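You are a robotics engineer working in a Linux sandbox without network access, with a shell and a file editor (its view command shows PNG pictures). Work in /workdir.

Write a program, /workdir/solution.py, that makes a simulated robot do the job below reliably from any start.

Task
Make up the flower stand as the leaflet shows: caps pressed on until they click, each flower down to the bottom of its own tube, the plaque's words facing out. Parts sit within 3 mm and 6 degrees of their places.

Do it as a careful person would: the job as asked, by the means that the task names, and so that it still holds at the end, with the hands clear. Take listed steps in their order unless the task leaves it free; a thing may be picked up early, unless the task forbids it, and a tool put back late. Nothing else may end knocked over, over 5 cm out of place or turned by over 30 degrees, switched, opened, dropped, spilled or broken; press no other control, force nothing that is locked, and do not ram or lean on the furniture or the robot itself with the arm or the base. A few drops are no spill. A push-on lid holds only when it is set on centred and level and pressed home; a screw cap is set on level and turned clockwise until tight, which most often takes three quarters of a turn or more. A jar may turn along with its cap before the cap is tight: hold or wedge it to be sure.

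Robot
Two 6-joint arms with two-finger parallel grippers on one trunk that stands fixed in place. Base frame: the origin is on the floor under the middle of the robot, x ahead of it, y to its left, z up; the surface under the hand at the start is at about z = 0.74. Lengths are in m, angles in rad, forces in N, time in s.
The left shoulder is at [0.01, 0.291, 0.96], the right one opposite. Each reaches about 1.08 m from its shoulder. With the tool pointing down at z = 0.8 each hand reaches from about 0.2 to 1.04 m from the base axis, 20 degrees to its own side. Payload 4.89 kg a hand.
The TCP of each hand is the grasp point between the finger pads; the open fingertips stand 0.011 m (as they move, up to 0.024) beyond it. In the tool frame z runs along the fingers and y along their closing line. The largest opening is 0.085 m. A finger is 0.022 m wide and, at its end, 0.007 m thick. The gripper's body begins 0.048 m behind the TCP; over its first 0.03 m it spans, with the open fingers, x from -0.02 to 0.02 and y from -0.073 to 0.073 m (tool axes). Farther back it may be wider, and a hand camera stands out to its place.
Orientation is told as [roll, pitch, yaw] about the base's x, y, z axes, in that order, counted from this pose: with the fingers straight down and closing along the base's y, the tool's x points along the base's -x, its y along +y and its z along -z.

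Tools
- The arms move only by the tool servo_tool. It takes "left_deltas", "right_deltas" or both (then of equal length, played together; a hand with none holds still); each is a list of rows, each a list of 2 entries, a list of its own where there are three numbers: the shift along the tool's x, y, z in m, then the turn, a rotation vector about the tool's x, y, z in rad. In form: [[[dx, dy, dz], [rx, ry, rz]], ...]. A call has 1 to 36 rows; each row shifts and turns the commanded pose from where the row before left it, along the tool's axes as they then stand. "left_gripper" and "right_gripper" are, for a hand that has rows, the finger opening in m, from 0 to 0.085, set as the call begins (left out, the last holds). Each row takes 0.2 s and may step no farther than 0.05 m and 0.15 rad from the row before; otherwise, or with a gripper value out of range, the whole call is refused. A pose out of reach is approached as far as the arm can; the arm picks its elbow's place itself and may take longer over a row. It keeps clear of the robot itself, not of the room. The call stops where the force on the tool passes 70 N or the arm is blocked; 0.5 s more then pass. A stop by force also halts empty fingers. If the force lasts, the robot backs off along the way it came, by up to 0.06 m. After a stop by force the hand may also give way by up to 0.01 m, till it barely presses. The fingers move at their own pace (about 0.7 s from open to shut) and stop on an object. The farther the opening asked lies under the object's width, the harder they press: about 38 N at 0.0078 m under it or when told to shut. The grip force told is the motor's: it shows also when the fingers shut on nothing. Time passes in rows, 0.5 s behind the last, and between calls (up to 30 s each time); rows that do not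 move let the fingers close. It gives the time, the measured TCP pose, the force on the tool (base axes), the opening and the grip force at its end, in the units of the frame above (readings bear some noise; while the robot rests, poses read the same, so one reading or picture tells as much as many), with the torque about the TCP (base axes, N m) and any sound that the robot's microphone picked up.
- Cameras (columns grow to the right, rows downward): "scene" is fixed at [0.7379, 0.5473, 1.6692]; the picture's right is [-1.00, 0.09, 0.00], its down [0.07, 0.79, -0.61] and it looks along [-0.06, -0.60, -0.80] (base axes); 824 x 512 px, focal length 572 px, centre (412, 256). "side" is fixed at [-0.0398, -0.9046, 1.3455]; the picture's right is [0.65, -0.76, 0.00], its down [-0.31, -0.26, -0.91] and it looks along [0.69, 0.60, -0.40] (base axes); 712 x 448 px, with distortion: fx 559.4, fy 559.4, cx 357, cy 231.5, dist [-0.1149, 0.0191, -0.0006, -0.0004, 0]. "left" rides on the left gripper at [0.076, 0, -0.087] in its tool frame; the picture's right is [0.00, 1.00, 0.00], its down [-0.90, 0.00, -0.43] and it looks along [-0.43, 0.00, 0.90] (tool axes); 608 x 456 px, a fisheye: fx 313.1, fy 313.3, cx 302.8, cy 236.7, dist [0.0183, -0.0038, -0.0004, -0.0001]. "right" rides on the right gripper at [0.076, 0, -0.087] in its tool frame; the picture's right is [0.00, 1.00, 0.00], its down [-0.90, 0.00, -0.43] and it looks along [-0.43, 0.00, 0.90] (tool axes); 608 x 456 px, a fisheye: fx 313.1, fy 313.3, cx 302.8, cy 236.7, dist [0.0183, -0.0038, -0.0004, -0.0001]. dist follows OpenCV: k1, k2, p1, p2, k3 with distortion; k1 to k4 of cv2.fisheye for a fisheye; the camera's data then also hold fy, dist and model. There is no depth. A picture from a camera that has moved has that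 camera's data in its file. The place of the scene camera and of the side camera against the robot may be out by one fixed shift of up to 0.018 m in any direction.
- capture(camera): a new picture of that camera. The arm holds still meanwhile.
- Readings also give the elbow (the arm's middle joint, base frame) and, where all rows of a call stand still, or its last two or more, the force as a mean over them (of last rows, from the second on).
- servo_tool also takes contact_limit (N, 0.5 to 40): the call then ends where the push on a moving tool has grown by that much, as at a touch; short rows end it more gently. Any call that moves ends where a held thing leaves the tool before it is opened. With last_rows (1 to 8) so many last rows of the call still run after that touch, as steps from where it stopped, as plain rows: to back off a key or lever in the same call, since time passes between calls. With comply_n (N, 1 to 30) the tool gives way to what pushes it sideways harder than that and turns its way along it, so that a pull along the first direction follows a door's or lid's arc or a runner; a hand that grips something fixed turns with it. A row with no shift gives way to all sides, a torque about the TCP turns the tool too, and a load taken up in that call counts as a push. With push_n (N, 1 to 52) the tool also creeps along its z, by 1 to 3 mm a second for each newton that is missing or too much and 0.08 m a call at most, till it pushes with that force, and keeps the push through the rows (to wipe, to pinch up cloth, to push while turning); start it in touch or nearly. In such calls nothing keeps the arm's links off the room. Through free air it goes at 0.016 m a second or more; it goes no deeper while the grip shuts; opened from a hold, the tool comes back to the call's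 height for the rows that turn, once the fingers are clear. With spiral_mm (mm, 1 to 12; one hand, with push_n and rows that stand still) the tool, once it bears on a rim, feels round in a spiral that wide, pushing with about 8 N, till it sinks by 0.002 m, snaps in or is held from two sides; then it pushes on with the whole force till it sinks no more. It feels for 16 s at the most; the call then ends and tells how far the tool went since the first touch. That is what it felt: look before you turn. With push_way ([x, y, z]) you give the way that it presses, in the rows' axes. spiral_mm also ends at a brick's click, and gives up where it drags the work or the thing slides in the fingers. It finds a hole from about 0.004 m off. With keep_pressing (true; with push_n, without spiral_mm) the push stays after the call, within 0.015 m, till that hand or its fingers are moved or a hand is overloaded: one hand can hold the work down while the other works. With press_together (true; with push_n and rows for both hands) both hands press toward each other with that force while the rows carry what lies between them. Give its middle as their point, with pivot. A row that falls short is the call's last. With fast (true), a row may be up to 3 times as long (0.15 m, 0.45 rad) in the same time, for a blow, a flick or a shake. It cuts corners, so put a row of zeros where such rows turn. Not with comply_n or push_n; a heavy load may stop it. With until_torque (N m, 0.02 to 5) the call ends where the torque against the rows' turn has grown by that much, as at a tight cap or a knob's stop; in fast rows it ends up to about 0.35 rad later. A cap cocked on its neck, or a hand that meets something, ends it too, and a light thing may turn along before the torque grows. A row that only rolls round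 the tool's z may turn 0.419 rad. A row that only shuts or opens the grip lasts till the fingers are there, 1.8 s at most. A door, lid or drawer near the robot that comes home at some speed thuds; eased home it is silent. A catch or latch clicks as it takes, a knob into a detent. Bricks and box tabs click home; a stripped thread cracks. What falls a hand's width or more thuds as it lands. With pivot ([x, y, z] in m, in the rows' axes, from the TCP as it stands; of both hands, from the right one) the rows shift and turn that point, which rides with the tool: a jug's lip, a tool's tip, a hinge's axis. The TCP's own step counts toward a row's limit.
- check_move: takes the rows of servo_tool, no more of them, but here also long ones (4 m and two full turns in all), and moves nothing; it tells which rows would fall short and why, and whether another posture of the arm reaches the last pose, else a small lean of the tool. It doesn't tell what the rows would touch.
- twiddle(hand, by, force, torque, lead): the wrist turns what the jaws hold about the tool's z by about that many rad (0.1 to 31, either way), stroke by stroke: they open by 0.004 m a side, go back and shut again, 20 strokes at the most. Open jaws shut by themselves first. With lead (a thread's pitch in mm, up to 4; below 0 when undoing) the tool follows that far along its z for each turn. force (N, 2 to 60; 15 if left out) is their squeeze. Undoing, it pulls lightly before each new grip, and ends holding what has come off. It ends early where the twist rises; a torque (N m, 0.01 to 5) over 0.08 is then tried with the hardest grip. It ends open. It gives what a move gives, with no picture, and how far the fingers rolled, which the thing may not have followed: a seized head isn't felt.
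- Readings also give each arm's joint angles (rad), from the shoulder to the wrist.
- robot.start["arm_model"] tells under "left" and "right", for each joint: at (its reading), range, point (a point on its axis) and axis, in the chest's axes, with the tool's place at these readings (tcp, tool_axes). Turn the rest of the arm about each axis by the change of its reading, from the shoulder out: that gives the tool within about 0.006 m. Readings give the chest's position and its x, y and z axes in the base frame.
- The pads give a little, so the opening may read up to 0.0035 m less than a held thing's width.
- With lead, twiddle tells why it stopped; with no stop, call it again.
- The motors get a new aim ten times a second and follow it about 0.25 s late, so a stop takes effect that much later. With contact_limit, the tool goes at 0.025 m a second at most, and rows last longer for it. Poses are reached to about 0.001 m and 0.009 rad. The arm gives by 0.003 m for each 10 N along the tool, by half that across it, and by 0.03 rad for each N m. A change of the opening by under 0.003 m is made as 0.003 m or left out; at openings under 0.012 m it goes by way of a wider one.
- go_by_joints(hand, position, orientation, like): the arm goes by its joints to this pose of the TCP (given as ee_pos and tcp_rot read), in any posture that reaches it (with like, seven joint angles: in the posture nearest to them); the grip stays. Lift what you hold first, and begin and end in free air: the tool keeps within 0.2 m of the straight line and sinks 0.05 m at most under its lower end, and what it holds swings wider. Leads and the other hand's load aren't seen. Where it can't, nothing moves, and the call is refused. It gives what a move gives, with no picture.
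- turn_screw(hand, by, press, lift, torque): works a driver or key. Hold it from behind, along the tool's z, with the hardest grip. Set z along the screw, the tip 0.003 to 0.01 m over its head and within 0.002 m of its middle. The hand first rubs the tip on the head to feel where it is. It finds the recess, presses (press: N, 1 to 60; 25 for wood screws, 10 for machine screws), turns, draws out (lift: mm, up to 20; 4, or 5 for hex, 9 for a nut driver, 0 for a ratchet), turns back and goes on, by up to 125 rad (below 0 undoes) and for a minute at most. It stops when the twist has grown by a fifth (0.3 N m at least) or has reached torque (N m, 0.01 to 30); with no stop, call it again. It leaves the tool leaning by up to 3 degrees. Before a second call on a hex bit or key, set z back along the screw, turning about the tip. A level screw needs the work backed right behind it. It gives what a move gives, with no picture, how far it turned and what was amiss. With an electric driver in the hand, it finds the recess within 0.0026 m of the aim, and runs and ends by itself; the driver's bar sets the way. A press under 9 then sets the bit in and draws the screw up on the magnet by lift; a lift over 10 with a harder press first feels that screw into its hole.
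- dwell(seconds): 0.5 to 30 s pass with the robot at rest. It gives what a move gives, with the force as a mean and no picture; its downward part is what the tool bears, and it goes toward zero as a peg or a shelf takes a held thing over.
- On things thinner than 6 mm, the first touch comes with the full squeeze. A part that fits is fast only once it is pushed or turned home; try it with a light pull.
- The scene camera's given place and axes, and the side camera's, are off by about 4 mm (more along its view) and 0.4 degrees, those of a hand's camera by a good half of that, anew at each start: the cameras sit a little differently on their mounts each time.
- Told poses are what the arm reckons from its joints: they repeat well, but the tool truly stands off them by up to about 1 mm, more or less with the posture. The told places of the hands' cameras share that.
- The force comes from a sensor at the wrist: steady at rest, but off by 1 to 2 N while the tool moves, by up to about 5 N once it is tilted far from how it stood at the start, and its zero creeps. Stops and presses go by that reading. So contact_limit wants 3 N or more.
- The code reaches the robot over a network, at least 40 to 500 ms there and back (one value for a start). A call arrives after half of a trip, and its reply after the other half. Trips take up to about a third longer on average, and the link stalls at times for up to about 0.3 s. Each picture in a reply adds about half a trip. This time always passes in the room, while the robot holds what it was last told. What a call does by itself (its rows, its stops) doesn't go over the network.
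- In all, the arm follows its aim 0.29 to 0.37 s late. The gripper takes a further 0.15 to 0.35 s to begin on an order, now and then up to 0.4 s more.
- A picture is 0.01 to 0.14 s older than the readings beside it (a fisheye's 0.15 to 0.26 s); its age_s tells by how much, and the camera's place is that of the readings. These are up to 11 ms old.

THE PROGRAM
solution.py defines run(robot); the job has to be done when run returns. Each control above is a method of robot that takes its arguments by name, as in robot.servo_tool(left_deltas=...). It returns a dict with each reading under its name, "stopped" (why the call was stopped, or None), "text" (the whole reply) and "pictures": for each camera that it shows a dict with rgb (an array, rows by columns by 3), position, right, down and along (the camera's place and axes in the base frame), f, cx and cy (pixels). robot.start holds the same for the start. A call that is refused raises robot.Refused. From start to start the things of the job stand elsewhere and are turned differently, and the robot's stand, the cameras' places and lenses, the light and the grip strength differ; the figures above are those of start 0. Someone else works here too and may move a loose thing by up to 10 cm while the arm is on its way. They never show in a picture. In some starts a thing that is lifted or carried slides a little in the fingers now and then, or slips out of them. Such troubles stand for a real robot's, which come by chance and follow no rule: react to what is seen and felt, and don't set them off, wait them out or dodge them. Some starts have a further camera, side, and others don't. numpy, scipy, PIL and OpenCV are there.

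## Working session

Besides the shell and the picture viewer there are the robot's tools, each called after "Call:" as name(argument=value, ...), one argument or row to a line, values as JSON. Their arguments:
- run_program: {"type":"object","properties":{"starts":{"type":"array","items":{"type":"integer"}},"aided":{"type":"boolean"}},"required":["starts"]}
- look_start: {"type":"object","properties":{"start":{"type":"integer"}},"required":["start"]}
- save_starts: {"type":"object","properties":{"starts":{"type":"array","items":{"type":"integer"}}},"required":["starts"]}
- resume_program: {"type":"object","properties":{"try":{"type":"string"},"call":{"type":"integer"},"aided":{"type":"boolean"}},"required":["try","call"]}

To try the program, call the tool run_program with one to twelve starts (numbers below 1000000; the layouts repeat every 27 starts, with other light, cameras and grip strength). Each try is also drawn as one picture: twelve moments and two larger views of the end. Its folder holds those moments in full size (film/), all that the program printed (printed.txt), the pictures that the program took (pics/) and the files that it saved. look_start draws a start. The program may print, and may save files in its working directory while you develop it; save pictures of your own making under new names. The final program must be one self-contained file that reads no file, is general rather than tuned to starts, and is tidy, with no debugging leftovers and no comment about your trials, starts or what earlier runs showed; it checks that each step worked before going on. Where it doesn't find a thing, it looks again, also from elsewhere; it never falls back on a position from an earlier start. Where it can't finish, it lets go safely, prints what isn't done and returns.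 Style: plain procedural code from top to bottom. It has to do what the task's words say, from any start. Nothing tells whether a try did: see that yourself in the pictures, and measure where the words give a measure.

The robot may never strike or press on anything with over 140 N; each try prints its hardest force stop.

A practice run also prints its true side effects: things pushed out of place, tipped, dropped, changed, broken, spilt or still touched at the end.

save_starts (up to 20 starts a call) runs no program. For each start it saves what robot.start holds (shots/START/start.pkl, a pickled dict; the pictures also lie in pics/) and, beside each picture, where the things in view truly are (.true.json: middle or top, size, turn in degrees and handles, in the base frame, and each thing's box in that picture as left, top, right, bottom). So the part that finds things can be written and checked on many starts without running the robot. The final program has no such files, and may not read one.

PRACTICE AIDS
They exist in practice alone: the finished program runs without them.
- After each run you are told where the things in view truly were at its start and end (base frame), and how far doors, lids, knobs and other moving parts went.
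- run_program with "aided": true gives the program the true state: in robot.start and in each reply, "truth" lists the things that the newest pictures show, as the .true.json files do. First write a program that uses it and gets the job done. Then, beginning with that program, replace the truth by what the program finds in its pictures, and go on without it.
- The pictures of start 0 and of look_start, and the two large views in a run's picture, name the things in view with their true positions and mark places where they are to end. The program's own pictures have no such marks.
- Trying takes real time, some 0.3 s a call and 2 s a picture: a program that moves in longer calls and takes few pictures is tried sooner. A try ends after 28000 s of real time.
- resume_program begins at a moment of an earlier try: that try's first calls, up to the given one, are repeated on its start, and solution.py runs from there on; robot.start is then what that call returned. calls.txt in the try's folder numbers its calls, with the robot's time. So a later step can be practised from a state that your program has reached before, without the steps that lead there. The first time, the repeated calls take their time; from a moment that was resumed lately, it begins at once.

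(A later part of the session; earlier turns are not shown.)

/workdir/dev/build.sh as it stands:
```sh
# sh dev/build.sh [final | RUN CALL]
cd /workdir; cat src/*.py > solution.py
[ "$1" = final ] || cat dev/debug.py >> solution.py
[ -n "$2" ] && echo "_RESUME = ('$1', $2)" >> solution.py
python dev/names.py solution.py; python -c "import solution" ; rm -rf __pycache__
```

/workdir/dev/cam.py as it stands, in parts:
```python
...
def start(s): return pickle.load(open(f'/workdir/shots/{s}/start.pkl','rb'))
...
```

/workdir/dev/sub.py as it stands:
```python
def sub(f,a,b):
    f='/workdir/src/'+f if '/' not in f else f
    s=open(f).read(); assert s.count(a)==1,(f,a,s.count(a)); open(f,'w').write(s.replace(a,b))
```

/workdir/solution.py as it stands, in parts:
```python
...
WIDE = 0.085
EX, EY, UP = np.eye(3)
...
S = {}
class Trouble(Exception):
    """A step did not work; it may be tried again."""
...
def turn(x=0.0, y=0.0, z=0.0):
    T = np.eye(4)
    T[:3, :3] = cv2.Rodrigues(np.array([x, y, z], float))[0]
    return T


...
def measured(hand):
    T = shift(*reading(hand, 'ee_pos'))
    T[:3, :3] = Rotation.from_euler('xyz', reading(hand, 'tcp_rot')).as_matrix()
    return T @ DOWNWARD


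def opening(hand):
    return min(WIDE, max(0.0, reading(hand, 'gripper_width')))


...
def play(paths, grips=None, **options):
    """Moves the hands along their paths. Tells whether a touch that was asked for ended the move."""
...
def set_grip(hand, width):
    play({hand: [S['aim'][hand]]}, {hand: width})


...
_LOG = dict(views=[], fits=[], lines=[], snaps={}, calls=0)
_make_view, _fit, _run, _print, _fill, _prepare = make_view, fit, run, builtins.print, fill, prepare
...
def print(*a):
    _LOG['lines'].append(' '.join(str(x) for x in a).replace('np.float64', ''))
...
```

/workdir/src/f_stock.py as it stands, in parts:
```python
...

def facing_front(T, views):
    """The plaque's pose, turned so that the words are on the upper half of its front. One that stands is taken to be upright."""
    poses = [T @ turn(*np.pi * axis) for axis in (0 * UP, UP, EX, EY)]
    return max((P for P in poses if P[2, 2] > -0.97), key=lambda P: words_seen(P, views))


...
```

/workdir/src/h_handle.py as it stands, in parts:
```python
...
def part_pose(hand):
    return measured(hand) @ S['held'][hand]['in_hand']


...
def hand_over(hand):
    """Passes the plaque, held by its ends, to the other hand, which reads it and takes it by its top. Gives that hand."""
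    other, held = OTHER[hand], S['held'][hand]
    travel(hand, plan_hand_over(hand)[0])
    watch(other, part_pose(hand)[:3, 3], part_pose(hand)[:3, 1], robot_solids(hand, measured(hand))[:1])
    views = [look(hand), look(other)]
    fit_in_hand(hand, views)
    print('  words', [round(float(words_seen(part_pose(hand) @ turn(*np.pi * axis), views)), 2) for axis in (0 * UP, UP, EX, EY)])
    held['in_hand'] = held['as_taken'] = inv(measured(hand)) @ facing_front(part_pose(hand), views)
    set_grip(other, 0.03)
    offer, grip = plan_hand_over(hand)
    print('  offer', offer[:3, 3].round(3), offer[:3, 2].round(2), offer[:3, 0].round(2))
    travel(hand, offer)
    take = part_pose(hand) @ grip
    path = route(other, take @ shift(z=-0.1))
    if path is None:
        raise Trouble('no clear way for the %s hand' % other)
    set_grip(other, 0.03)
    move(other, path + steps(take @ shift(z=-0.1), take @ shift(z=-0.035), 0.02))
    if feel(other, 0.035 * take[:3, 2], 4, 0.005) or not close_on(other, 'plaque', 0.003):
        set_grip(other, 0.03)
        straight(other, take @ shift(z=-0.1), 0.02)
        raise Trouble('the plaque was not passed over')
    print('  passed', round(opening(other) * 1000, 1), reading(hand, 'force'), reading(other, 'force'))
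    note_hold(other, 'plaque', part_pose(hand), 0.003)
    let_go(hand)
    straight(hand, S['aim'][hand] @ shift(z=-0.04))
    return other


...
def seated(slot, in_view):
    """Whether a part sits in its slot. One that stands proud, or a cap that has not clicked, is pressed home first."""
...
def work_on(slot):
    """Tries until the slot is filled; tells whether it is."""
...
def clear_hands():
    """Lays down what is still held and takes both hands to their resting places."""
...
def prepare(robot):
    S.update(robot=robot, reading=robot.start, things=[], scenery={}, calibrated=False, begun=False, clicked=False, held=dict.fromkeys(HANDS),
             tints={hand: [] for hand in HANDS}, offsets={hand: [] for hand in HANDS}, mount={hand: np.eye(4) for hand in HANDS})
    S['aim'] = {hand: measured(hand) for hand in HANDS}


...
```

View /workdir/pics/a.png

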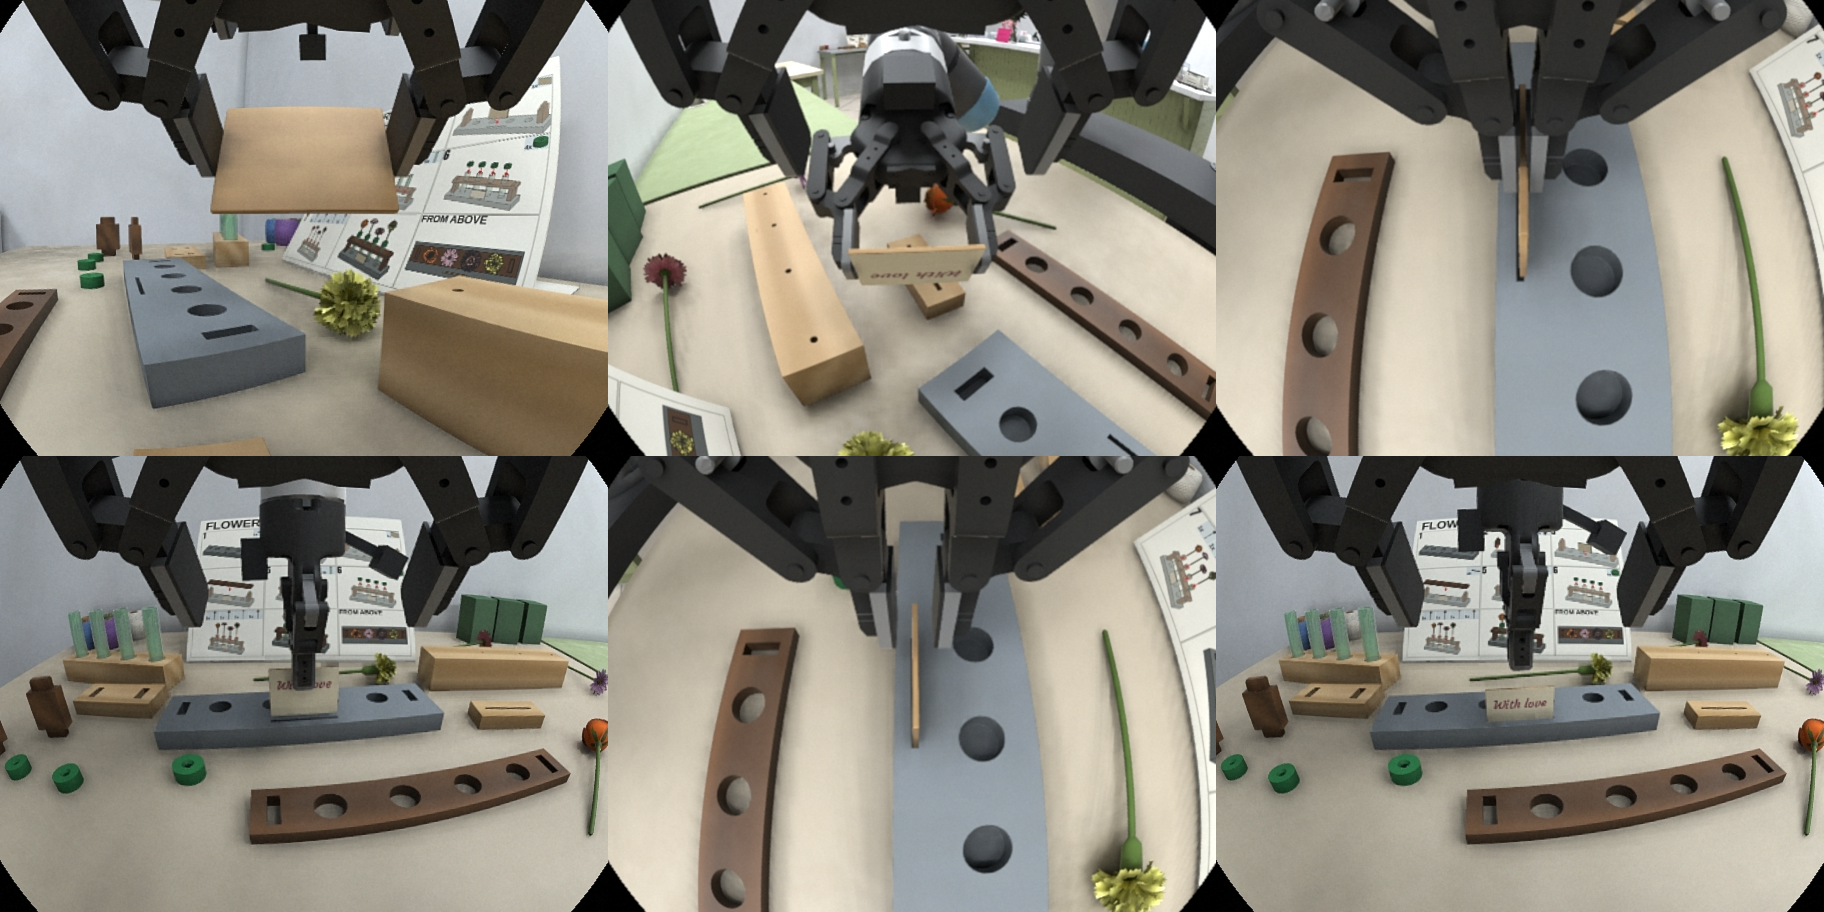

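```bash
cd /workdir && cat > /tmp/e4.py <<'E'
exec(open('/workdir/dev/sub.py').read())
sub('f_stock.py', "def facing_front(T, views):", "def facing_front(T, views, flips=(UP, EX, EY)):")
sub('f_stock.py', "poses = [T @ turn(*np.pi * axis) for axis in (0 * UP, UP, EX, EY)]", "poses = [T] + [T @ turn(*np.pi * axis) for axis in flips]")
sub('h_handle.py', "@ facing_front(part_pose(hand), views)", "@ facing_front(part_pose(hand), views, [EY])")
E
python /tmp/e4.py; cat > dev/exp25.py <<'E'


_move, _lift = move, lift
_DROP = {}


def _fall(hand, path):
    kind = S['held'][hand]['kind']
    print('DROPPED', kind, _LOG['calls'], measured(hand)[:3, 3].round(3))
    del _DROP[kind]
    width = max(S['held'][hand]['width'], opening(hand))
    try:
        play({hand: (path + [path[-1]] * 3)[:3]}, {hand: min(WIDE, width + 0.008)})
    except Trouble:
        pass
    set_grip(hand, 0.0)
    raise Trouble('forced drop')


def move(hand, path):
    held = S['held'][hand]
    if held and held['kind'] in _DROP and len(path) > 3:
        k = min(len(path) - 1, int(_DROP[held['kind']] * len(path)))
        if k:
            play({hand: path[:k]})
        _fall(hand, path[k:])
    _move(hand, path)


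def _run(robot):
    prepare(robot)
    dice = np.random.default_rng(int(np.asarray(robot.start['pictures']['left']['rgb']).sum()))
    for kind, chance in (('post', 0.5), ('plaque', 1.0), ('rail', 0.6), ('tube', 0.5), ('cap', 0.6)):
        if dice.uniform() < chance:
            _DROP[kind] = max(0.0, dice.uniform(-0.3, 1.0))
    for slot in (0, 1, 2, 3, 5, 9):
        if not work_on(slot):
            print('Not done', slot)
            clear_hands()
            if slot != 2:
                break
    clear_hands()
    _print([l.split()[1] for l in _LOG['lines'] if l.startswith('DROPPED')])
E
sh dev/build.sh; cat dev/exp25.py >> solution.py
```

```text
(no output)
```

Call:
run_program(
  starts=[1,2,3,4,6,7,8,9,10,12,13,16],
)

```text
start 1: the program ran to its end; ended at 1894 s after 985 calls; force stops 0; side effects: none; picture: runs/052_start1/film.png
truly, at the start (base frame, m): slate stand base middle [0.62, -0.053, 0.752], turned -87.0 degrees; stand post middle [0.693, 0.451, 0.78], turned -114.0 degrees; stand post middle [0.351, 0.169, 0.78], turned 3.0 degrees; top rail middle [0.509, 0.01, 0.746], turned -96.0 degrees; water tube middle [0.744, 0.383, 0.805], turned -87.0 degrees; short rose middle [0.469, -0.274, 0.752], turned 167.0 degrees; water tube middle [0.747, 0.323, 0.805], turned -87.0 degrees; short daisy middle [0.849, -0.434, 0.754], turned 180.0 degrees; water tube middle [0.751, 0.263, 0.805], turned -87.0 degrees; short gerbera middle [0.682, -0.548, 0.755], turned -24.0 degrees; water tube middle [0.754, 0.204, 0.805], turned -87.0 degrees; short carnation middle [0.617, -0.471, 0.754], turned 177.0 degrees; gift plaque middle [0.595, -0.29, 0.772], turned -83.0 degrees; tube cap middle [0.664, 0.36, 0.747], turned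 157.0 degrees; tube cap middle [0.526, 0.214, 0.747], turned -156.0 degrees; tube cap middle [0.429, 0.064, 0.747], turned 3.0 degrees
truly, at the end (base frame, m): slate stand base middle [0.62, -0.053, 0.752], turned -87.0 degrees; stand post middle [0.613, 0.083, 0.796], turned -87.0 degrees; stand post middle [0.628, -0.19, 0.796], turned -87.0 degrees; top rail middle [0.613, -0.054, 0.827], turned 93.0 degrees; water tube middle [0.616, -0.023, 0.806], turned 165.0 degrees; short rose middle [0.469, -0.274, 0.752], turned 166.0 degrees; water tube middle [0.652, 0.492, 0.798], turned -72.0 degrees; short daisy middle [0.849, -0.434, 0.754], turned 180.0 degrees; water tube middle [0.53, 0.461, 0.798], turned -57.0 degrees; short gerbera middle [0.682, -0.548, 0.755], turned -24.0 degrees; water tube middle [0.359, -0.056, 0.752], turned -133.0 degrees; short carnation middle [0.617, -0.471, 0.754], turned 177.0 degrees; gift plaque middle [0.59, -0.054, 0.774], turned -87.0 degrees; tube cap middle [0.664, 0.36, 0.747], turned 157.0 degrees; tube cap middle [0.526, 0.214, 0.747], turned -156.0 degrees; tube cap middle [0.429, 0.064, 0.747], turned 3.0 degrees
['plaque', 'rail', 'tube']
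placed 4 cpu 340 MB 420 | TROUBLE forced drop | TROUBLE stopped in row 1 (right hand): the held thing left the tool | TROUBLE stopped in row 2 (right hand): the held thing left the tool | TROUBLE the plaque does not sit in its place | TROUBLE forced drop | TROUBLE forced drop | TROUBLE the left hand met something | TROUBLE the left hand met something | TROUBLE the left hand met something | TROUBLE the left hand met something | TROUBLE the left hand met something | TROUBLE the left hand met something | Not done 5

start 2: the program ran to its end; ended at 779 s after 429 calls; force stops 0; side effects: none; picture: runs/052_start2/film.png
truly, at the start (base frame, m): slate stand base middle [0.607, 0.053, 0.752], turned -92.0 degrees; stand post middle [0.502, 0.438, 0.78], turned -102.0 degrees; stand post middle [0.569, 0.26, 0.78], turned -161.0 degrees; top rail middle [0.471, -0.04, 0.746], turned 86.0 degrees; water tube middle [0.739, 0.38, 0.805], turned -84.0 degrees; short rose middle [0.485, -0.211, 0.752], turned -73.0 degrees; water tube middle [0.744, 0.321, 0.805], turned -84.0 degrees; short daisy middle [0.861, -0.454, 0.754], turned -169.0 degrees; water tube middle [0.75, 0.261, 0.805], turned -84.0 degrees; short gerbera middle [0.547, -0.412, 0.755], turned 141.0 degrees; water tube middle [0.756, 0.201, 0.805], turned -84.0 degrees; short carnation middle [0.759, -0.07, 0.754], turned -151.0 degrees; gift plaque middle [0.616, -0.211, 0.772], turned -103.0 degrees; tube cap middle [0.469, 0.362, 0.747], turned -115.0 degrees; tube cap middle [0.51, 0.213, 0.747], turned -31.0 degrees; tube cap middle [0.829, 0.43, 0.747], turned 90.0 degrees
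truly, at the end (base frame, m): slate stand base middle [0.607, 0.053, 0.752], turned -92.0 degrees; stand post middle [0.62, 0.19, 0.79], turned -92.0 degrees; stand post middle [0.611, -0.084, 0.79], turned -92.0 degrees; top rail middle [0.615, 0.053, 0.822], turned 88.0 degrees; water tube middle [0.739, 0.38, 0.805], turned -84.0 degrees; short rose middle [0.485, -0.211, 0.752], turned -73.0 degrees; water tube middle [0.744, 0.321, 0.805], turned -84.0 degrees; short daisy middle [0.861, -0.454, 0.754], turned -169.0 degrees; water tube middle [0.75, 0.261, 0.805], turned -84.0 degrees; short gerbera middle [0.547, -0.412, 0.755], turned 141.0 degrees; water tube middle [0.616, 0.084, 0.805], turned -149.0 degrees; short carnation middle [0.759, -0.07, 0.754], turned -151.0 degrees; gift plaque middle [0.578, 0.054, 0.774], turned -92.0 degrees; tube cap middle [0.469, 0.362, 0.747], turned -115.0 degrees; tube cap middle [0.616, 0.084, 0.861], turned -17.0 degrees; tube cap middle [0.829, 0.43, 0.747], turned 90.0 degrees
['post', 'plaque', 'tube']
placed 6 cpu 151 MB 363 | TROUBLE forced drop | TROUBLE forced drop | TROUBLE forced drop

start 3: the program ran to its end; ended at 3424 s after 1522 calls; force stops 0; side effects: none; picture: runs/052_start3/film.png
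truly, at the start (base frame, m): slate stand base middle [0.61, -0.057, 0.752], turned -91.0 degrees; stand post middle [0.9, 0.21, 0.78], turned 128.0 degrees; stand post middle [0.461, 0.308, 0.78], turned -32.0 degrees; top rail middle [0.428, -0.222, 0.746], turned 72.0 degrees; water tube middle [0.746, 0.319, 0.805], turned -96.0 degrees; short rose middle [0.578, -0.464, 0.752], turned -100.0 degrees; water tube middle [0.74, 0.259, 0.805], turned -96.0 degrees; short daisy middle [0.858, -0.438, 0.754], turned 2.0 degrees; water tube middle [0.734, 0.199, 0.805], turned -96.0 degrees; short gerbera middle [0.806, -0.381, 0.755], turned 77.0 degrees; water tube middle [0.728, 0.14, 0.805], turned -96.0 degrees; short carnation middle [0.757, -0.163, 0.755], turned 143.0 degrees; gift plaque middle [0.549, -0.336, 0.772], turned -100.0 degrees; tube cap middle [0.773, -0.048, 0.747], turned 85.0 degrees; tube cap middle [0.695, -0.083, 0.747], turned 59.0 degrees; tube cap middle [0.489, -0.011, 0.747], turned -1.0 degrees
truly, at the end (base frame, m): slate stand base middle [0.61, -0.057, 0.752], turned -91.0 degrees; stand post middle [0.616, -0.194, 0.79], turned 89.0 degrees; stand post middle [0.62, 0.08, 0.79], turned -91.0 degrees; top rail middle [0.618, -0.057, 0.822], turned 89.0 degrees; water tube middle [0.618, -0.025, 0.805], turned -152.0 degrees; short rose middle [0.578, -0.464, 0.752], turned -100.0 degrees; water tube middle [0.74, 0.259, 0.805], turned -96.0 degrees; short daisy middle [0.858, -0.438, 0.754], turned 2.0 degrees; water tube middle [0.734, 0.199, 0.805], turned -96.0 degrees; short gerbera middle [0.806, -0.381, 0.755], turned 77.0 degrees; water tube middle [0.727, 0.139, 0.805], turned -96.0 degrees; short carnation middle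 [0.757, -0.163, 0.755], turned 143.0 degrees; gift plaque middle [0.581, -0.342, 0.753], turned -100.0 degrees; tube cap middle [0.773, -0.048, 0.747], turned 85.0 degrees; tube cap middle [0.695, -0.083, 0.747], turned 59.0 degrees; tube cap middle [0.618, -0.025, 0.861], turned -7.0 degrees
['plaque', 'rail']
placed 5 cpu 813 MB 432 | TROUBLE stopped in row 4 (right hand): the held thing left the tool | TROUBLE no loose plaque was found | TROUBLE no loose plaque was found | TROUBLE no loose plaque was found | TROUBLE forced drop | TROUBLE forced drop | TROUBLE no loose plaque was found | Not done 2

start 4: the program ran to its end; ended at 2579 s after 1377 calls; force stops 0; side effects: none; picture: runs/052_start4/film.png
truly, at the start (base frame, m): slate stand base middle [0.759, 0.016, 0.752], turned -89.0 degrees; stand post middle [0.908, 0.166, 0.78], turned 176.0 degrees; stand post middle [0.545, 0.169, 0.78], turned -86.0 degrees; top rail middle [0.651, -0.088, 0.746], turned 98.0 degrees; water tube middle [0.903, 0.445, 0.805], turned -90.0 degrees; short rose middle [0.883, -0.099, 0.752], turned 43.0 degrees; water tube middle [0.903, 0.385, 0.805], turned -90.0 degrees; short daisy middle [0.91, -0.461, 0.754], turned 144.0 degrees; water tube middle [0.902, 0.325, 0.805], turned -90.0 degrees; short gerbera middle [0.743, -0.448, 0.755], turned 148.0 degrees; water tube middle [0.902, 0.265, 0.805], turned -90.0 degrees; short carnation middle [1.02, -0.338, 0.754], turned -162.0 degrees; gift plaque middle [0.747, -0.258, 0.772], turned -76.0 degrees; tube cap middle [0.6, 0.114, 0.747], turned 16.0 degrees; tube cap middle [0.644, 0.174, 0.747], turned -90.0 degrees; tube cap middle [0.975, 0.3, 0.747], turned 23.0 degrees
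truly, at the end (base frame, m): slate stand base middle [0.759, 0.017, 0.752], turned -89.0 degrees; stand post middle [0.769, -0.12, 0.79], turned 91.0 degrees; stand post middle [0.766, 0.153, 0.79], turned -89.0 degrees; top rail middle [0.767, 0.017, 0.822], turned -89.0 degrees; water tube middle [0.861, 0.314, 0.798], turned -120.0 degrees; short rose middle [0.883, -0.099, 0.752], turned 43.0 degrees; water tube middle [0.766, 0.048, 0.805], turned -150.0 degrees; short daisy middle [0.91, -0.461, 0.754], turned 144.0 degrees; water tube middle [0.902, 0.325, 0.805], turned -90.0 degrees; short gerbera middle [0.743, -0.448, 0.755], turned 148.0 degrees; water tube middle [0.902, 0.265, 0.805], turned -90.0 degrees; short carnation middle [1.02, -0.338, 0.754], turned -162.0 degrees; gift plaque middle [0.729, 0.017, 0.774], turned -89.0 degrees; tube cap middle [0.766, 0.048, 0.861], turned 21.0 degrees; tube cap middle [0.644, 0.174, 0.747], turned -90.0 degrees; tube cap middle [0.975, 0.3, 0.747], turned 23.0 degrees
['plaque', 'rail', 'tube', 'cap']
placed 6 cpu 706 MB 418 | TROUBLE forced drop | TROUBLE no hold was found that lets the plaque go in | TROUBLE no loose plaque was found | TROUBLE no hold was found that lets the plaque go in | TROUBLE no way to take hold of the plaque | TROUBLE forced drop | TROUBLE forced drop | TROUBLE forced drop

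start 6: the program ran to its end; ended at 1407 s after 674 calls; force stops 0; side effects: none; picture: runs/052_start6/film.png
truly, at the start (base frame, m): slate stand base middle [0.666, -0.145, 0.752], turned -91.0 degrees; stand post middle [0.816, -0.026, 0.78], turned 127.0 degrees; stand post middle [0.758, 0.393, 0.78], turned 67.0 degrees; top rail middle [0.553, -0.115, 0.746], turned -89.0 degrees; water tube middle [0.769, 0.297, 0.805], turned -86.0 degrees; short rose middle [0.413, -0.32, 0.752], turned 131.0 degrees; water tube middle [0.772, 0.237, 0.805], turned -86.0 degrees; short daisy middle [0.797, -0.638, 0.754], turned -84.0 degrees; water tube middle [0.776, 0.177, 0.805], turned -86.0 degrees; short gerbera middle [0.635, -0.575, 0.755], turned 84.0 degrees; water tube middle [0.78, 0.117, 0.805], turned -86.0 degrees; short carnation middle [0.883, -0.537, 0.755], turned 14.0 degrees; gift plaque middle [0.691, -0.388, 0.772], turned -71.0 degrees; tube cap middle [0.572, 0.205, 0.747], turned -111.0 degrees; tube cap middle [0.755, -0.136, 0.747], turned 172.0 degrees; tube cap middle [0.632, 0.257, 0.747], turned -16.0 degrees
truly, at the end (base frame, m): 
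['plaque', 'rail', 'cap']
placed 6 cpu 298 MB 412 | TROUBLE forced drop | TROUBLE no loose plaque was found | TROUBLE no loose plaque was found | TROUBLE forced drop | TROUBLE stopped in row 4 (right hand): the held thing left the tool | TROUBLE forced drop

start 7: the program ran to its end; ended at 837 s after 510 calls; force stops 0; side effects: none; picture: runs/052_start7/film.png
truly, at the start (base frame, m): slate stand base middle [0.61, 0.094, 0.752], turned -83.0 degrees; stand post middle [0.494, 0.479, 0.78], turned -100.0 degrees; stand post middle [0.557, 0.404, 0.78], turned -168.0 degrees; top rail middle [0.477, -0.022, 0.746], turned -84.0 degrees; water tube middle [0.752, 0.497, 0.805], turned -99.0 degrees; short rose middle [0.462, -0.219, 0.752], turned 43.0 degrees; water tube middle [0.742, 0.438, 0.805], turned -99.0 degrees; short daisy middle [0.748, -0.464, 0.754], turned -99.0 degrees; water tube middle [0.733, 0.379, 0.805], turned -99.0 degrees; short gerbera middle [0.867, -0.22, 0.755], turned -121.0 degrees; water tube middle [0.723, 0.32, 0.805], turned -99.0 degrees; short carnation middle [0.726, 0.06, 0.755], turned 0.0 degrees; gift plaque middle [0.598, -0.172, 0.772], turned -95.0 degrees; tube cap middle [0.479, 0.324, 0.747], turned 37.0 degrees; tube cap middle [0.478, 0.408, 0.747], turned -71.0 degrees; tube cap middle [0.852, 0.483, 0.747], turned -156.0 degrees
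truly, at the end (base frame, m): slate stand base middle [0.61, 0.094, 0.752], turned -83.0 degrees; stand post middle [0.602, 0.231, 0.79], turned -83.0 degrees; stand post middle [0.635, -0.041, 0.79], turned 97.0 degrees; top rail middle [0.618, 0.095, 0.822], turned 97.0 degrees; water tube middle [0.613, 0.126, 0.805], turned -154.0 degrees; short rose middle [0.462, -0.219, 0.752], turned 43.0 degrees; water tube middle [0.742, 0.438, 0.805], turned -99.0 degrees; short daisy middle [0.748, -0.464, 0.754], turned -99.0 degrees; water tube middle [0.733, 0.379, 0.805], turned -99.0 degrees; short gerbera middle [0.867, -0.22, 0.755], turned -121.0 degrees; water tube middle [0.723, 0.32, 0.805], turned -99.0 degrees; short carnation middle [0.726, 0.06, 0.755], turned 0.0 degrees; gift plaque middle [0.581, 0.09, 0.774], turned -83.0 degrees; tube cap middle [0.613, 0.126, 0.861], turned 13.0 degrees; tube cap middle [0.478, 0.408, 0.747], turned -71.0 degrees; tube cap middle [0.852, 0.483, 0.747], turned -156.0 degrees
['plaque', 'rail', 'cap']
placed 6 cpu 196 MB 377 | TROUBLE forced drop | TROUBLE the plaque is not where it was seen | TROUBLE the rail is not where it was seen | TROUBLE forced drop | TROUBLE forced drop

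start 8: the program ran to its end; ended at 896 s after 484 calls; force stops 0; side effects: none; picture: runs/052_start8/film.png
truly, at the start (base frame, m): slate stand base middle [0.696, -0.02, 0.752], turned -91.0 degrees; stand post middle [0.713, 0.45, 0.78], turned 82.0 degrees; stand post middle [0.838, -0.055, 0.78], turned -126.0 degrees; top rail middle [0.608, -0.03, 0.746], turned -90.0 degrees; water tube middle [0.839, 0.408, 0.805], turned -87.0 degrees; short rose middle [0.754, -0.391, 0.752], turned -179.0 degrees; water tube middle [0.843, 0.348, 0.805], turned -87.0 degrees; short daisy middle [0.632, -0.461, 0.754], turned -77.0 degrees; water tube middle [0.846, 0.288, 0.805], turned -87.0 degrees; short gerbera middle [0.931, -0.338, 0.755], turned 6.0 degrees; water tube middle [0.85, 0.228, 0.805], turned -87.0 degrees; short carnation middle [0.598, -0.23, 0.755], turned 97.0 degrees; gift plaque middle [0.684, -0.301, 0.772], turned -81.0 degrees; tube cap middle [0.83, 0.148, 0.747], turned 111.0 degrees; tube cap middle [0.601, 0.167, 0.747], turned 88.0 degrees; tube cap middle [0.509, -0.075, 0.747], turned 60.0 degrees
truly, at the end (base frame, m): slate stand base middle [0.696, -0.02, 0.752], turned -91.0 degrees; stand post middle [0.707, 0.117, 0.79], turned -91.0 degrees; stand post middle [0.702, -0.157, 0.79], turned -91.0 degrees; top rail middle [0.705, -0.02, 0.822], turned -91.0 degrees; water tube middle [0.705, 0.011, 0.805], turned -148.0 degrees; short rose middle [0.754, -0.391, 0.752], turned -179.0 degrees; water tube middle [0.843, 0.348, 0.805], turned -87.0 degrees; short daisy middle [0.632, -0.461, 0.754], turned -77.0 degrees; water tube middle [0.846, 0.288, 0.805], turned -87.0 degrees; short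 gerbera middle [0.931, -0.338, 0.755], turned 6.0 degrees; water tube middle [0.85, 0.228, 0.805], turned -87.0 degrees; short carnation middle [0.598, -0.23, 0.755], turned 97.0 degrees; gift plaque middle [0.667, -0.02, 0.774], turned -91.0 degrees; tube cap middle [0.83, 0.148, 0.747], turned 111.0 degrees; tube cap middle [0.601, 0.167, 0.747], turned 88.0 degrees; tube cap middle [0.705, 0.011, 0.861], turned 124.0 degrees
['rail', 'post', 'plaque']
placed 6 cpu 190 MB 367 | TROUBLE forced drop | TROUBLE forced drop | TROUBLE forced drop

start 9: the program ran to its end; ended at 912 s after 480 calls; force stops 0; side effects: none; picture: runs/052_start9/film.png
truly, at the start (base frame, m): slate stand base middle [0.654, -0.065, 0.752], turned -93.0 degrees; stand post middle [0.488, 0.209, 0.78], turned -39.0 degrees; stand post middle [0.474, 0.13, 0.78], turned 87.0 degrees; top rail middle [0.771, -0.058, 0.746], turned -87.0 degrees; water tube middle [0.794, 0.374, 0.805], turned -95.0 degrees; short rose middle [0.666, -0.463, 0.752], turned 167.0 degrees; water tube middle [0.789, 0.315, 0.805], turned -95.0 degrees; short daisy middle [0.507, -0.271, 0.754], turned -167.0 degrees; water tube middle [0.783, 0.255, 0.805], turned -95.0 degrees; short gerbera middle [0.7, -0.604, 0.755], turned -32.0 degrees; water tube middle [0.778, 0.195, 0.805], turned -95.0 degrees; short carnation middle [0.716, -0.346, 0.755], turned -5.0 degrees; gift plaque middle [0.633, -0.36, 0.772], turned -90.0 degrees; tube cap middle [0.546, -0.02, 0.747], turned -148.0 degrees; tube cap middle [0.38, -0.065, 0.747], turned -22.0 degrees; tube cap middle [0.908, 0.133, 0.747], turned 99.0 degrees
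truly, at the end (base frame, m): slate stand base middle [0.654, -0.065, 0.752], turned -93.0 degrees; stand post middle [0.654, -0.203, 0.79], turned 87.0 degrees; stand post middle [0.671, 0.071, 0.79], turned 87.0 degrees; top rail middle [0.663, -0.066, 0.822], turned -93.0 degrees; water tube middle [0.719, 0.356, 0.752], turned 38.0 degrees; short rose middle [0.666, -0.463, 0.752], turned 167.0 degrees; water tube middle [0.665, -0.035, 0.805], turned -158.0 degrees; short daisy middle [0.507, -0.271, 0.754], turned -167.0 degrees; water tube middle [0.783, 0.254, 0.805], turned -95.0 degrees; short gerbera middle [0.7, -0.604, 0.755], turned -32.0 degrees; water tube middle [0.778, 0.194, 0.805], turned -95.0 degrees; short carnation middle [0.716, -0.346, 0.755], turned -5.0 degrees; gift plaque middle [0.624, -0.064, 0.774], turned -93.0 degrees; tube cap middle [0.546, -0.02, 0.747], turned -148.0 degrees; tube cap middle [0.665, -0.035, 0.861], turned -9.0 degrees; tube cap middle [0.908, 0.133, 0.747], turned 99.0 degrees
['plaque', 'tube']
placed 6 cpu 252 MB 378 | TROUBLE no way to take hold of the carnation | TROUBLE forced drop | TROUBLE forced drop

start 10: the program ran to its end; ended at 1082 s after 550 calls; force stops 0; side effects: none; picture: runs/052_start10/film.png
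truly, at the start (base frame, m): slate stand base middle [0.683, -0.124, 0.752], turned -91.0 degrees; stand post middle [0.802, -0.002, 0.781], turned 9.0 degrees; stand post middle [0.951, 0.243, 0.78], turned -89.0 degrees; top rail middle [0.49, -0.174, 0.746], turned -134.0 degrees; water tube middle [0.83, 0.289, 0.805], turned -92.0 degrees; short rose middle [0.894, -0.544, 0.752], turned -1.0 degrees; water tube middle [0.828, 0.229, 0.805], turned -92.0 degrees; short daisy middle [0.961, -0.474, 0.754], turned -174.0 degrees; water tube middle [0.825, 0.17, 0.805], turned -92.0 degrees; short gerbera middle [0.798, -0.143, 0.756], turned -143.0 degrees; water tube middle [0.823, 0.11, 0.805], turned -92.0 degrees; short carnation middle [0.691, -0.542, 0.754], turned -22.0 degrees; gift plaque middle [0.598, -0.411, 0.772], turned -52.0 degrees; tube cap middle [0.552, 0.082, 0.747], turned 157.0 degrees; tube cap middle [0.812, -0.062, 0.747], turned -90.0 degrees; tube cap middle [0.664, 0.192, 0.747], turned -180.0 degrees
truly, at the end (base frame, m): slate stand base middle [0.683, -0.124, 0.752], turned -91.0 degrees; stand post middle [0.694, 0.012, 0.79], turned -91.0 degrees; stand post middle [0.688, -0.262, 0.79], turned -91.0 degrees; top rail middle [0.691, -0.125, 0.822], turned -91.0 degrees; water tube middle [0.691, -0.094, 0.805], turned -153.0 degrees; short rose middle [0.894, -0.544, 0.752], turned -1.0 degrees; water tube middle [0.828, 0.23, 0.805], turned -93.0 degrees; short daisy middle [0.961, -0.474, 0.754], turned -174.0 degrees; water tube middle [0.825, 0.169, 0.806], turned -92.0 degrees; short gerbera middle [0.798, -0.143, 0.756], turned -143.0 degrees; water tube middle [0.822, 0.128, 0.825], turned -100.0 degrees; short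 carnation middle [0.691, -0.542, 0.754], turned -22.0 degrees; gift plaque middle [0.652, -0.124, 0.774], turned -91.0 degrees; tube cap middle [0.441, -0.171, 0.747], turned 143.0 degrees; tube cap middle [0.812, -0.062, 0.747], turned -90.0 degrees; tube cap middle [0.664, 0.192, 0.747], turned -180.0 degrees
['post', 'plaque', 'rail', 'tube']
placed 6 cpu 263 MB 367 | TROUBLE forced drop | TROUBLE forced drop | TROUBLE forced drop | TROUBLE forced drop

start 12: the program ran to its end; ended at 1451 s after 762 calls; force stops 0; side effects: none; picture: runs/052_start12/film.png
truly, at the start (base frame, m): slate stand base middle [0.703, -0.087, 0.752], turned -85.0 degrees; stand post middle [0.826, 0.02, 0.78], turned 112.0 degrees; stand post middle [0.542, 0.33, 0.78], turned 23.0 degrees; top rail middle [0.604, -0.093, 0.746], turned -89.0 degrees; water tube middle [0.855, 0.297, 0.805], turned -93.0 degrees; short rose middle [0.524, -0.44, 0.752], turned -69.0 degrees; water tube middle [0.852, 0.237, 0.805], turned -93.0 degrees; short daisy middle [0.898, -0.598, 0.754], turned 98.0 degrees; water tube middle [0.849, 0.177, 0.805], turned -93.0 degrees; short gerbera middle [0.816, -0.122, 0.755], turned 69.0 degrees; water tube middle [0.845, 0.117, 0.805], turned -93.0 degrees; short carnation middle [0.708, -0.555, 0.754], turned 146.0 degrees; gift plaque middle [0.683, -0.349, 0.772], turned -77.0 degrees; tube cap middle [0.506, -0.136, 0.747], turned 4.0 degrees; tube cap middle [0.478, 0.104, 0.747], turned -139.0 degrees; tube cap middle [0.679, 0.115, 0.747], turned -178.0 degrees
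truly, at the end (base frame, m): slate stand base middle [0.704, -0.087, 0.752], turned -85.0 degrees; stand post middle [0.723, -0.222, 0.79], turned 95.0 degrees; stand post middle [0.7, 0.051, 0.79], turned 95.0 degrees; top rail middle [0.712, -0.086, 0.822], turned 95.0 degrees; water tube middle [0.709, -0.055, 0.805], turned -148.0 degrees; short rose middle [0.524, -0.44, 0.752], turned -69.0 degrees; water tube middle [0.852, 0.237, 0.805], turned -93.0 degrees; short daisy middle [0.898, -0.598, 0.754], turned 98.0 degrees; water tube middle [0.849, 0.177, 0.805], turned -93.0 degrees; short gerbera middle [0.816, -0.122, 0.755], turned 69.0 degrees; water tube middle [0.845, 0.117, 0.805], turned -93.0 degrees; short carnation middle [0.708, -0.555, 0.754], turned 146.0 degrees; gift plaque middle [0.674, -0.089, 0.774], turned -85.0 degrees; tube cap middle [0.509, -0.131, 0.747], turned 27.0 degrees; tube cap middle [0.478, 0.104, 0.747], turned -139.0 degrees; tube cap middle [0.679, 0.115, 0.747], turned -178.0 degrees
['post', 'plaque', 'rail', 'cap']
placed 6 cpu 311 MB 376 | TROUBLE forced drop | TROUBLE forced drop | TROUBLE stopped in row 10 (right hand): the held thing left the tool | TROUBLE stopped in row 5 (left hand): the held thing left the tool | TROUBLE stopped in row 1 (left hand): the held thing left the tool | TROUBLE stopped in row 2 (left hand): the held thing left the tool | TROUBLE stopped in row 3 (left hand): the held thing left the tool | TROUBLE forced drop | TROUBLE forced drop

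start 13: the program ran to its end; ended at 1512 s after 791 calls; force stops 0; side effects: none; picture: runs/052_start13/film.png
truly, at the start (base frame, m): slate stand base middle [0.643, 0.053, 0.752], turned 88.0 degrees; stand post middle [0.756, 0.133, 0.78], turned -161.0 degrees; stand post middle [0.477, 0.322, 0.78], turned -9.0 degrees; top rail middle [0.431, 0.029, 0.746], turned 61.0 degrees; water tube middle [0.782, 0.447, 0.805], turned -93.0 degrees; short rose middle [0.464, -0.266, 0.752], turned -48.0 degrees; water tube middle [0.779, 0.387, 0.805], turned -93.0 degrees; short daisy middle [0.805, -0.446, 0.754], turned -95.0 degrees; water tube middle [0.777, 0.327, 0.805], turned -93.0 degrees; short gerbera middle [0.619, -0.427, 0.755], turned 134.0 degrees; water tube middle [0.774, 0.267, 0.805], turned -93.0 degrees; short carnation middle [0.817, -0.028, 0.754], turned 176.0 degrees; gift plaque middle [0.669, -0.248, 0.772], turned -54.0 degrees; tube cap middle [0.664, 0.409, 0.747], turned -149.0 degrees; tube cap middle [0.926, 0.324, 0.747], turned -99.0 degrees; tube cap middle [0.841, 0.162, 0.747], turned -155.0 degrees
truly, at the end (base frame, m): slate stand base middle [0.643, 0.053, 0.752], turned 88.0 degrees; stand post middle [0.63, -0.081, 0.791], turned -92.0 degrees; stand post middle [0.635, 0.147, 0.773], turned -117.0 degrees; top rail middle [0.634, 0.057, 0.805], turned -92.0 degrees; water tube middle [0.782, 0.447, 0.805], turned -93.0 degrees; short rose middle [0.464, -0.266, 0.752], turned -48.0 degrees; water tube middle [0.779, 0.387, 0.805], turned -93.0 degrees; short daisy middle [0.805, -0.446, 0.754], turned -95.0 degrees; water tube middle [0.777, 0.327, 0.805], turned -93.0 degrees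; short gerbera middle [0.619, -0.427, 0.755], turned 134.0 degrees; water tube middle [0.774, 0.267, 0.805], turned -93.0 degrees; short carnation middle [0.817, -0.028, 0.754], turned 176.0 degrees; gift plaque middle [0.673, 0.052, 0.774], turned 88.0 degrees; tube cap middle [0.664, 0.409, 0.747], turned -149.0 degrees; tube cap middle [0.926, 0.324, 0.747], turned -99.0 degrees; tube cap middle [0.841, 0.162, 0.747], turned -155.0 degrees
['plaque', 'rail']
placed 3 cpu 319 MB 414 | TROUBLE forced drop | TROUBLE forced drop | TROUBLE the rail does not sit in its place | TROUBLE no loose rail was found | TROUBLE the rail does not sit in its place | TROUBLE no loose rail was found | TROUBLE no loose rail was found | TROUBLE the rail does not sit in its place | Not done 3

start 16: the program ran to its end; ended at 865 s after 517 calls; force stops 0; side effects: none; picture: runs/052_start16/film.png
truly, at the start (base frame, m): slate stand base middle [0.508, 0.092, 0.752], turned 178.0 degrees; stand post middle [0.617, 0.199, 0.78], turned 112.0 degrees; stand post middle [0.772, 0.471, 0.78], turned 149.0 degrees; top rail middle [0.452, -0.128, 0.746], turned -96.0 degrees; water tube middle [0.719, 0.392, 0.805], turned -85.0 degrees; short rose middle [0.825, -0.341, 0.752], turned 151.0 degrees; water tube middle [0.724, 0.332, 0.805], turned -85.0 degrees; short daisy middle [0.546, -0.408, 0.754], turned -74.0 degrees; water tube middle [0.73, 0.273, 0.805], turned -85.0 degrees; short gerbera middle [0.709, -0.119, 0.755], turned 161.0 degrees; water tube middle [0.735, 0.213, 0.805], turned -85.0 degrees; short carnation middle [0.724, 0.063, 0.754], turned -10.0 degrees; gift plaque middle [0.55, -0.148, 0.772], turned -105.0 degrees; tube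 cap middle [0.549, 0.241, 0.747], turned -160.0 degrees; tube cap middle [0.552, 0.329, 0.747], turned 5.0 degrees; tube cap middle [0.479, 0.187, 0.747], turned 1.0 degrees
truly, at the end (base frame, m): slate stand base middle [0.508, 0.092, 0.752], turned 178.0 degrees; stand post middle [0.371, 0.088, 0.79], turned -2.0 degrees; stand post middle [0.645, 0.079, 0.79], turned -2.0 degrees; top rail middle [0.508, 0.083, 0.822], turned 178.0 degrees; water tube middle [0.719, 0.392, 0.805], turned -85.0 degrees; short rose middle [0.825, -0.341, 0.752], turned 151.0 degrees; water tube middle [0.724, 0.332, 0.805], turned -85.0 degrees; short daisy middle [0.546, -0.408, 0.754], turned -74.0 degrees; water tube middle [0.73, 0.273, 0.805], turned -85.0 degrees; short gerbera middle [0.709, -0.119, 0.755], turned 161.0 degrees; water tube middle [0.538, 0.083, 0.806], turned -82.0 degrees; short carnation middle [0.727, 0.063, 0.754], turned -10.0 degrees; gift plaque middle [0.508, 0.122, 0.774], turned 178.0 degrees; tube cap middle [0.549, 0.241, 0.747], turned -160.0 degrees; tube cap middle [0.538, 0.083, 0.861], turned -38.0 degrees; tube cap middle [0.479, 0.187, 0.747], turned 1.0 degrees
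['post', 'plaque', 'rail', 'cap']
placed 6 cpu 218 MB 375 | TROUBLE forced drop | TROUBLE forced drop | TROUBLE forced drop | TROUBLE forced drop
```

```bash
cd /workdir
c() { grep -v "  base \[" runs/$1/log.txt | sed 's/  */ /g' | cut -c1-130; }; c 052_start3 | sed -n '25,110p'
```

```text
28 measure 0.85 [ 0.3 -0.4 -1.8] [ 1.2 -8.7 -2.2]
30 measure 0.84 [0. 0.3 0. ] [-1. -1.4 0.2]
31 lower True 1.0 [-0.7, 0.3, 2.0] 48.0
33 seated [(0.81), (0.43), (0.37)] [-0. -0.2 0.2] 0.3
34 FILL 2 plaque call 118 t 234
35 look plaque [(0.82)] [0.4 7.8]
36 plan right 0.05 [ 0.549 -0.336 0.8 ] 0 0.027 [0. 0. 1.]
37 there 60 0.86
38 grip 2.8 23.2
39 put 0 0
40 TROUBLE stopped in row 4 (right hand): the held thing left the tool
41 base found 0.97
42 block 0.67
43 in holder 0.37
44 fallen 0.62
45 missing ['plaque']
46 base found 0.96
47 block 0.66
48 in holder 0.4
49 fallen 0.67
50 missing []
51 FILL 2 plaque call 219 t 453
52 nudge [ 0.596 -0.352 0.774] [ 0.055 -0.023 0. ]
53 bears [-0.1, 0.0, 1.9]
54 slid [-0.3, -0.4, -0.5]
55 base found 0.96
56 block 0.67
57 in holder 0.43
58 fallen 0.62
59 missing ['plaque']
60 short 3.2 6 [0.5, -0.7, -0.3]
61 base found 0.96
62 block 0.66
63 in holder 0.43
64 fallen 0.73
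65 missing []
66 nudge [ 0.596 -0.352 0.774] [ 0.055 -0.023 0. ]
67 bears [0.1, -0.1, 2.0]
68 slid [-0.3, -0.3, -0.4]
69 base found 0.96
70 block 0.68
71 in holder 0.4
72 fallen 0.62
73 missing ['plaque']
74 short 4.2 4 [-1.4, -0.4, 0.4]
75 base found 0.97
76 block 0.68
77 in holder 0.4
78 fallen 0.73
79 missing []
80 nudge [ 0.596 -0.352 0.774] [ 0.055 -0.023 0. ]
81 bears [0.3, -0.1, 1.8]
82 slid [-0.4, 0.3, -0.1]
83 base found 0.95
84 block 0.69
85 in holder 0.38
86 fallen 0.62
87 missing ['plaque']
88 short 3.1 5 [0.2, 0.1, -0.3]
89 short 3.1 5 [-1.1, -0.4, -0.2]
90 base found 0.96
91 block 0.69
92 in holder 0.38
93 fallen 0.62
94 missing ['plaque']
95 TROUBLE no loose plaque was found
96 base found 0.95
97 block 0.69
98 in holder 0.4
99 fallen 0.62
100 missing ['plaque']
101 base found 0.95
102 block 0.7
103 in holder 0.39
104 fallen 0.62
105 missing ['plaque']
106 FILL 2 plaque call 556 t 1274
107 TROUBLE no loose plaque was found
108 base found 0.95
109 block 0.69
110 in holder 0.43
111 fallen 0.62
112 missing ['plaque']
113 short 4.3 7 [-0.2, -0.9, 0.1]
114 base found 0.95
115 block 0.69
```

```bash
cd /workdir && c() { grep -v "  base \[" runs/$1/log.txt | sed 's/  */ /g' | cut -c1-130; }; c 052_start4 | sed -n '25,150p' | grep -v "base found\|block"
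```

```text
28 measure 0.89 [-0.1 -0.1 0.6] [0.3 7.5 0.9]
30 measure 0.82 [-0.2 -0.1 -0.1] [-1.1 -1.3 -0.9]
31 lower True 1.4 [0.0, 0.3, 0.3] 47.9
33 seated [(0.84), (0.59), (0.37)] [0.3 0.2 0.4] 0.0
34 FILL 2 plaque call 122 t 213
35 short 3.0 7 [0.6, 0.2, -0.2]
36 look plaque [(0.8)] [0.4 8.2]
37 plan right 0.06 [ 0.747 -0.258 0.8 ] 0 0.027 [0. 0. 1.]
38 there 58 0.89
39 grip 2.8 29.9
40 put 0 0
41 DROPPED plaque 145 [0.729 0.016 0.93 ]
42 TROUBLE forced drop
45 in holder 0.41
46 fallen 0.84
47 missing []
48 FILL 2 plaque call 171 t 296
50 seated [(0.45), (0.38), (0.42)] [-0.9 -0.6 0.8] 1.8
52 seated [(0.42), (0.42), (0.43)] [-1.6 -2.3 0.2] 0.8
54 seated [(0.34), (0.32), (0.4)] [-0.7 0.6 1.5] 0.9
56 seated [(0.45), (0.28), (0.42)] [-0.7 -0.5 0.5] 1.1
57 nudge [0.729 0.016 0.833] [-0.055 0.023 0. ]
58 bears [-0.4, -0.1, 2.1]
59 slid [-0.3, 0.1, 0.5]
62 in holder 0.39
63 fallen 0.7
64 missing []
65 nudge [0.728 0.017 0.837] [-0.055 0.023 0. ]
66 short 3.2 7 [0.7, 0.1, 0.2]
67 bears [-1.1, -0.3, 2.7]
68 slid [0.3, -0.8, -0.3]
71 in holder 0.31
72 fallen 0.8
73 missing []
74 nudge [0.727 0.016 0.834] [-0.042 0.042 0. ]
75 bears [-0.7, -0.9, 2.5]
76 slid [-0.1, -0.5, 0.3]
79 in holder 0.41
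80 fallen 0.75
81 missing []
82 nudge [0.726 0.015 0.835] [-0.042 0.042 0. ]
83 short 3.7 4 [1.0, -0.9, -0.9]
84 bears [-1.2, -0.1, 2.8]
85 slid [-0.4, -0.7, 0.0]
86 short 3.3 3 [-0.4, -0.2, 0.1]
89 in holder 0.4
90 fallen 0.62
91 missing []
92 nudge [0.728 0.01 0.858] [-0.06 0. 0. ]
95 in holder 0.38
96 fallen 0.79
97 missing []
98 nudge [0.727 0.016 0.835] [-0.042 0.042 0. ]
99 bears [-0.2, -0.4, 2.6]
100 slid [-0.2, -0.3, -0.2]
103 in holder 0.36
104 fallen 0.78
105 missing []
106 nudge [0.727 0.015 0.835] [-0.042 0.042 0. ]
107 short 4.5 7 [1.2, 0.2, -0.2]
108 bears [-0.2, -0.4, 2.9]
109 slid [0.3, -0.6, 0.4]
112 in holder 0.34
113 fallen 0.71
114 missing []
115 TROUBLE no hold was found that lets the plaque go in
118 in holder 0.39
119 fallen 0.74
120 missing []
121 FILL 2 plaque call 431 t 827
123 seated [(0.51), (0.39), (0.53)] [-1.4 -1.3 1.3] 1.5
125 seated [(0.47), (0.4), (0.5)] [-1.3 -2.6 0.5] 1.9
127 seated [(0.32), (0.35), (0.29)] [ 0.2 -0.2 0.5] 2.2
129 seated [(0.49), (0.33), (0.43)] [-0.8 -1.1 0.9] 1.8
130 nudge [0.727 0.016 0.835] [-0.042 0.042 0. ]
131 bears [-0.6, -0.6, 2.7]
132 slid [-0.2, -1.2, -0.3]
135 in holder 0.33
136 fallen 0.8
137 missing []
138 nudge [0.728 0.017 0.833] [-0.055 0.023 0. ]
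139 bears [-0.7, -0.9, 2.0]
140 slid [0.4, -0.9, -0.4]
143 in holder 0.32
144 fallen 0.72
145 missing []
146 nudge [0.727 0.016 0.835] [-0.042 0.042 0. ]
147 bears [-0.5, -1.0, 2.1]
148 slid [-0.1, -1.0, -0.2]
151 in holder 0.31
152 fallen 0.62
153 missing ['plaque']
154 short 3.2 3 [-0.5, -0.8, -0.9]
155 short 5.1 13 [-0.7, -1.1, 0.9]
156 short 4.5 6 [0.8, 0.0, -0.5]
159 in holder 0.34
160 fallen 0.62
161 missing ['plaque']
162 TROUBLE no loose plaque was found
```

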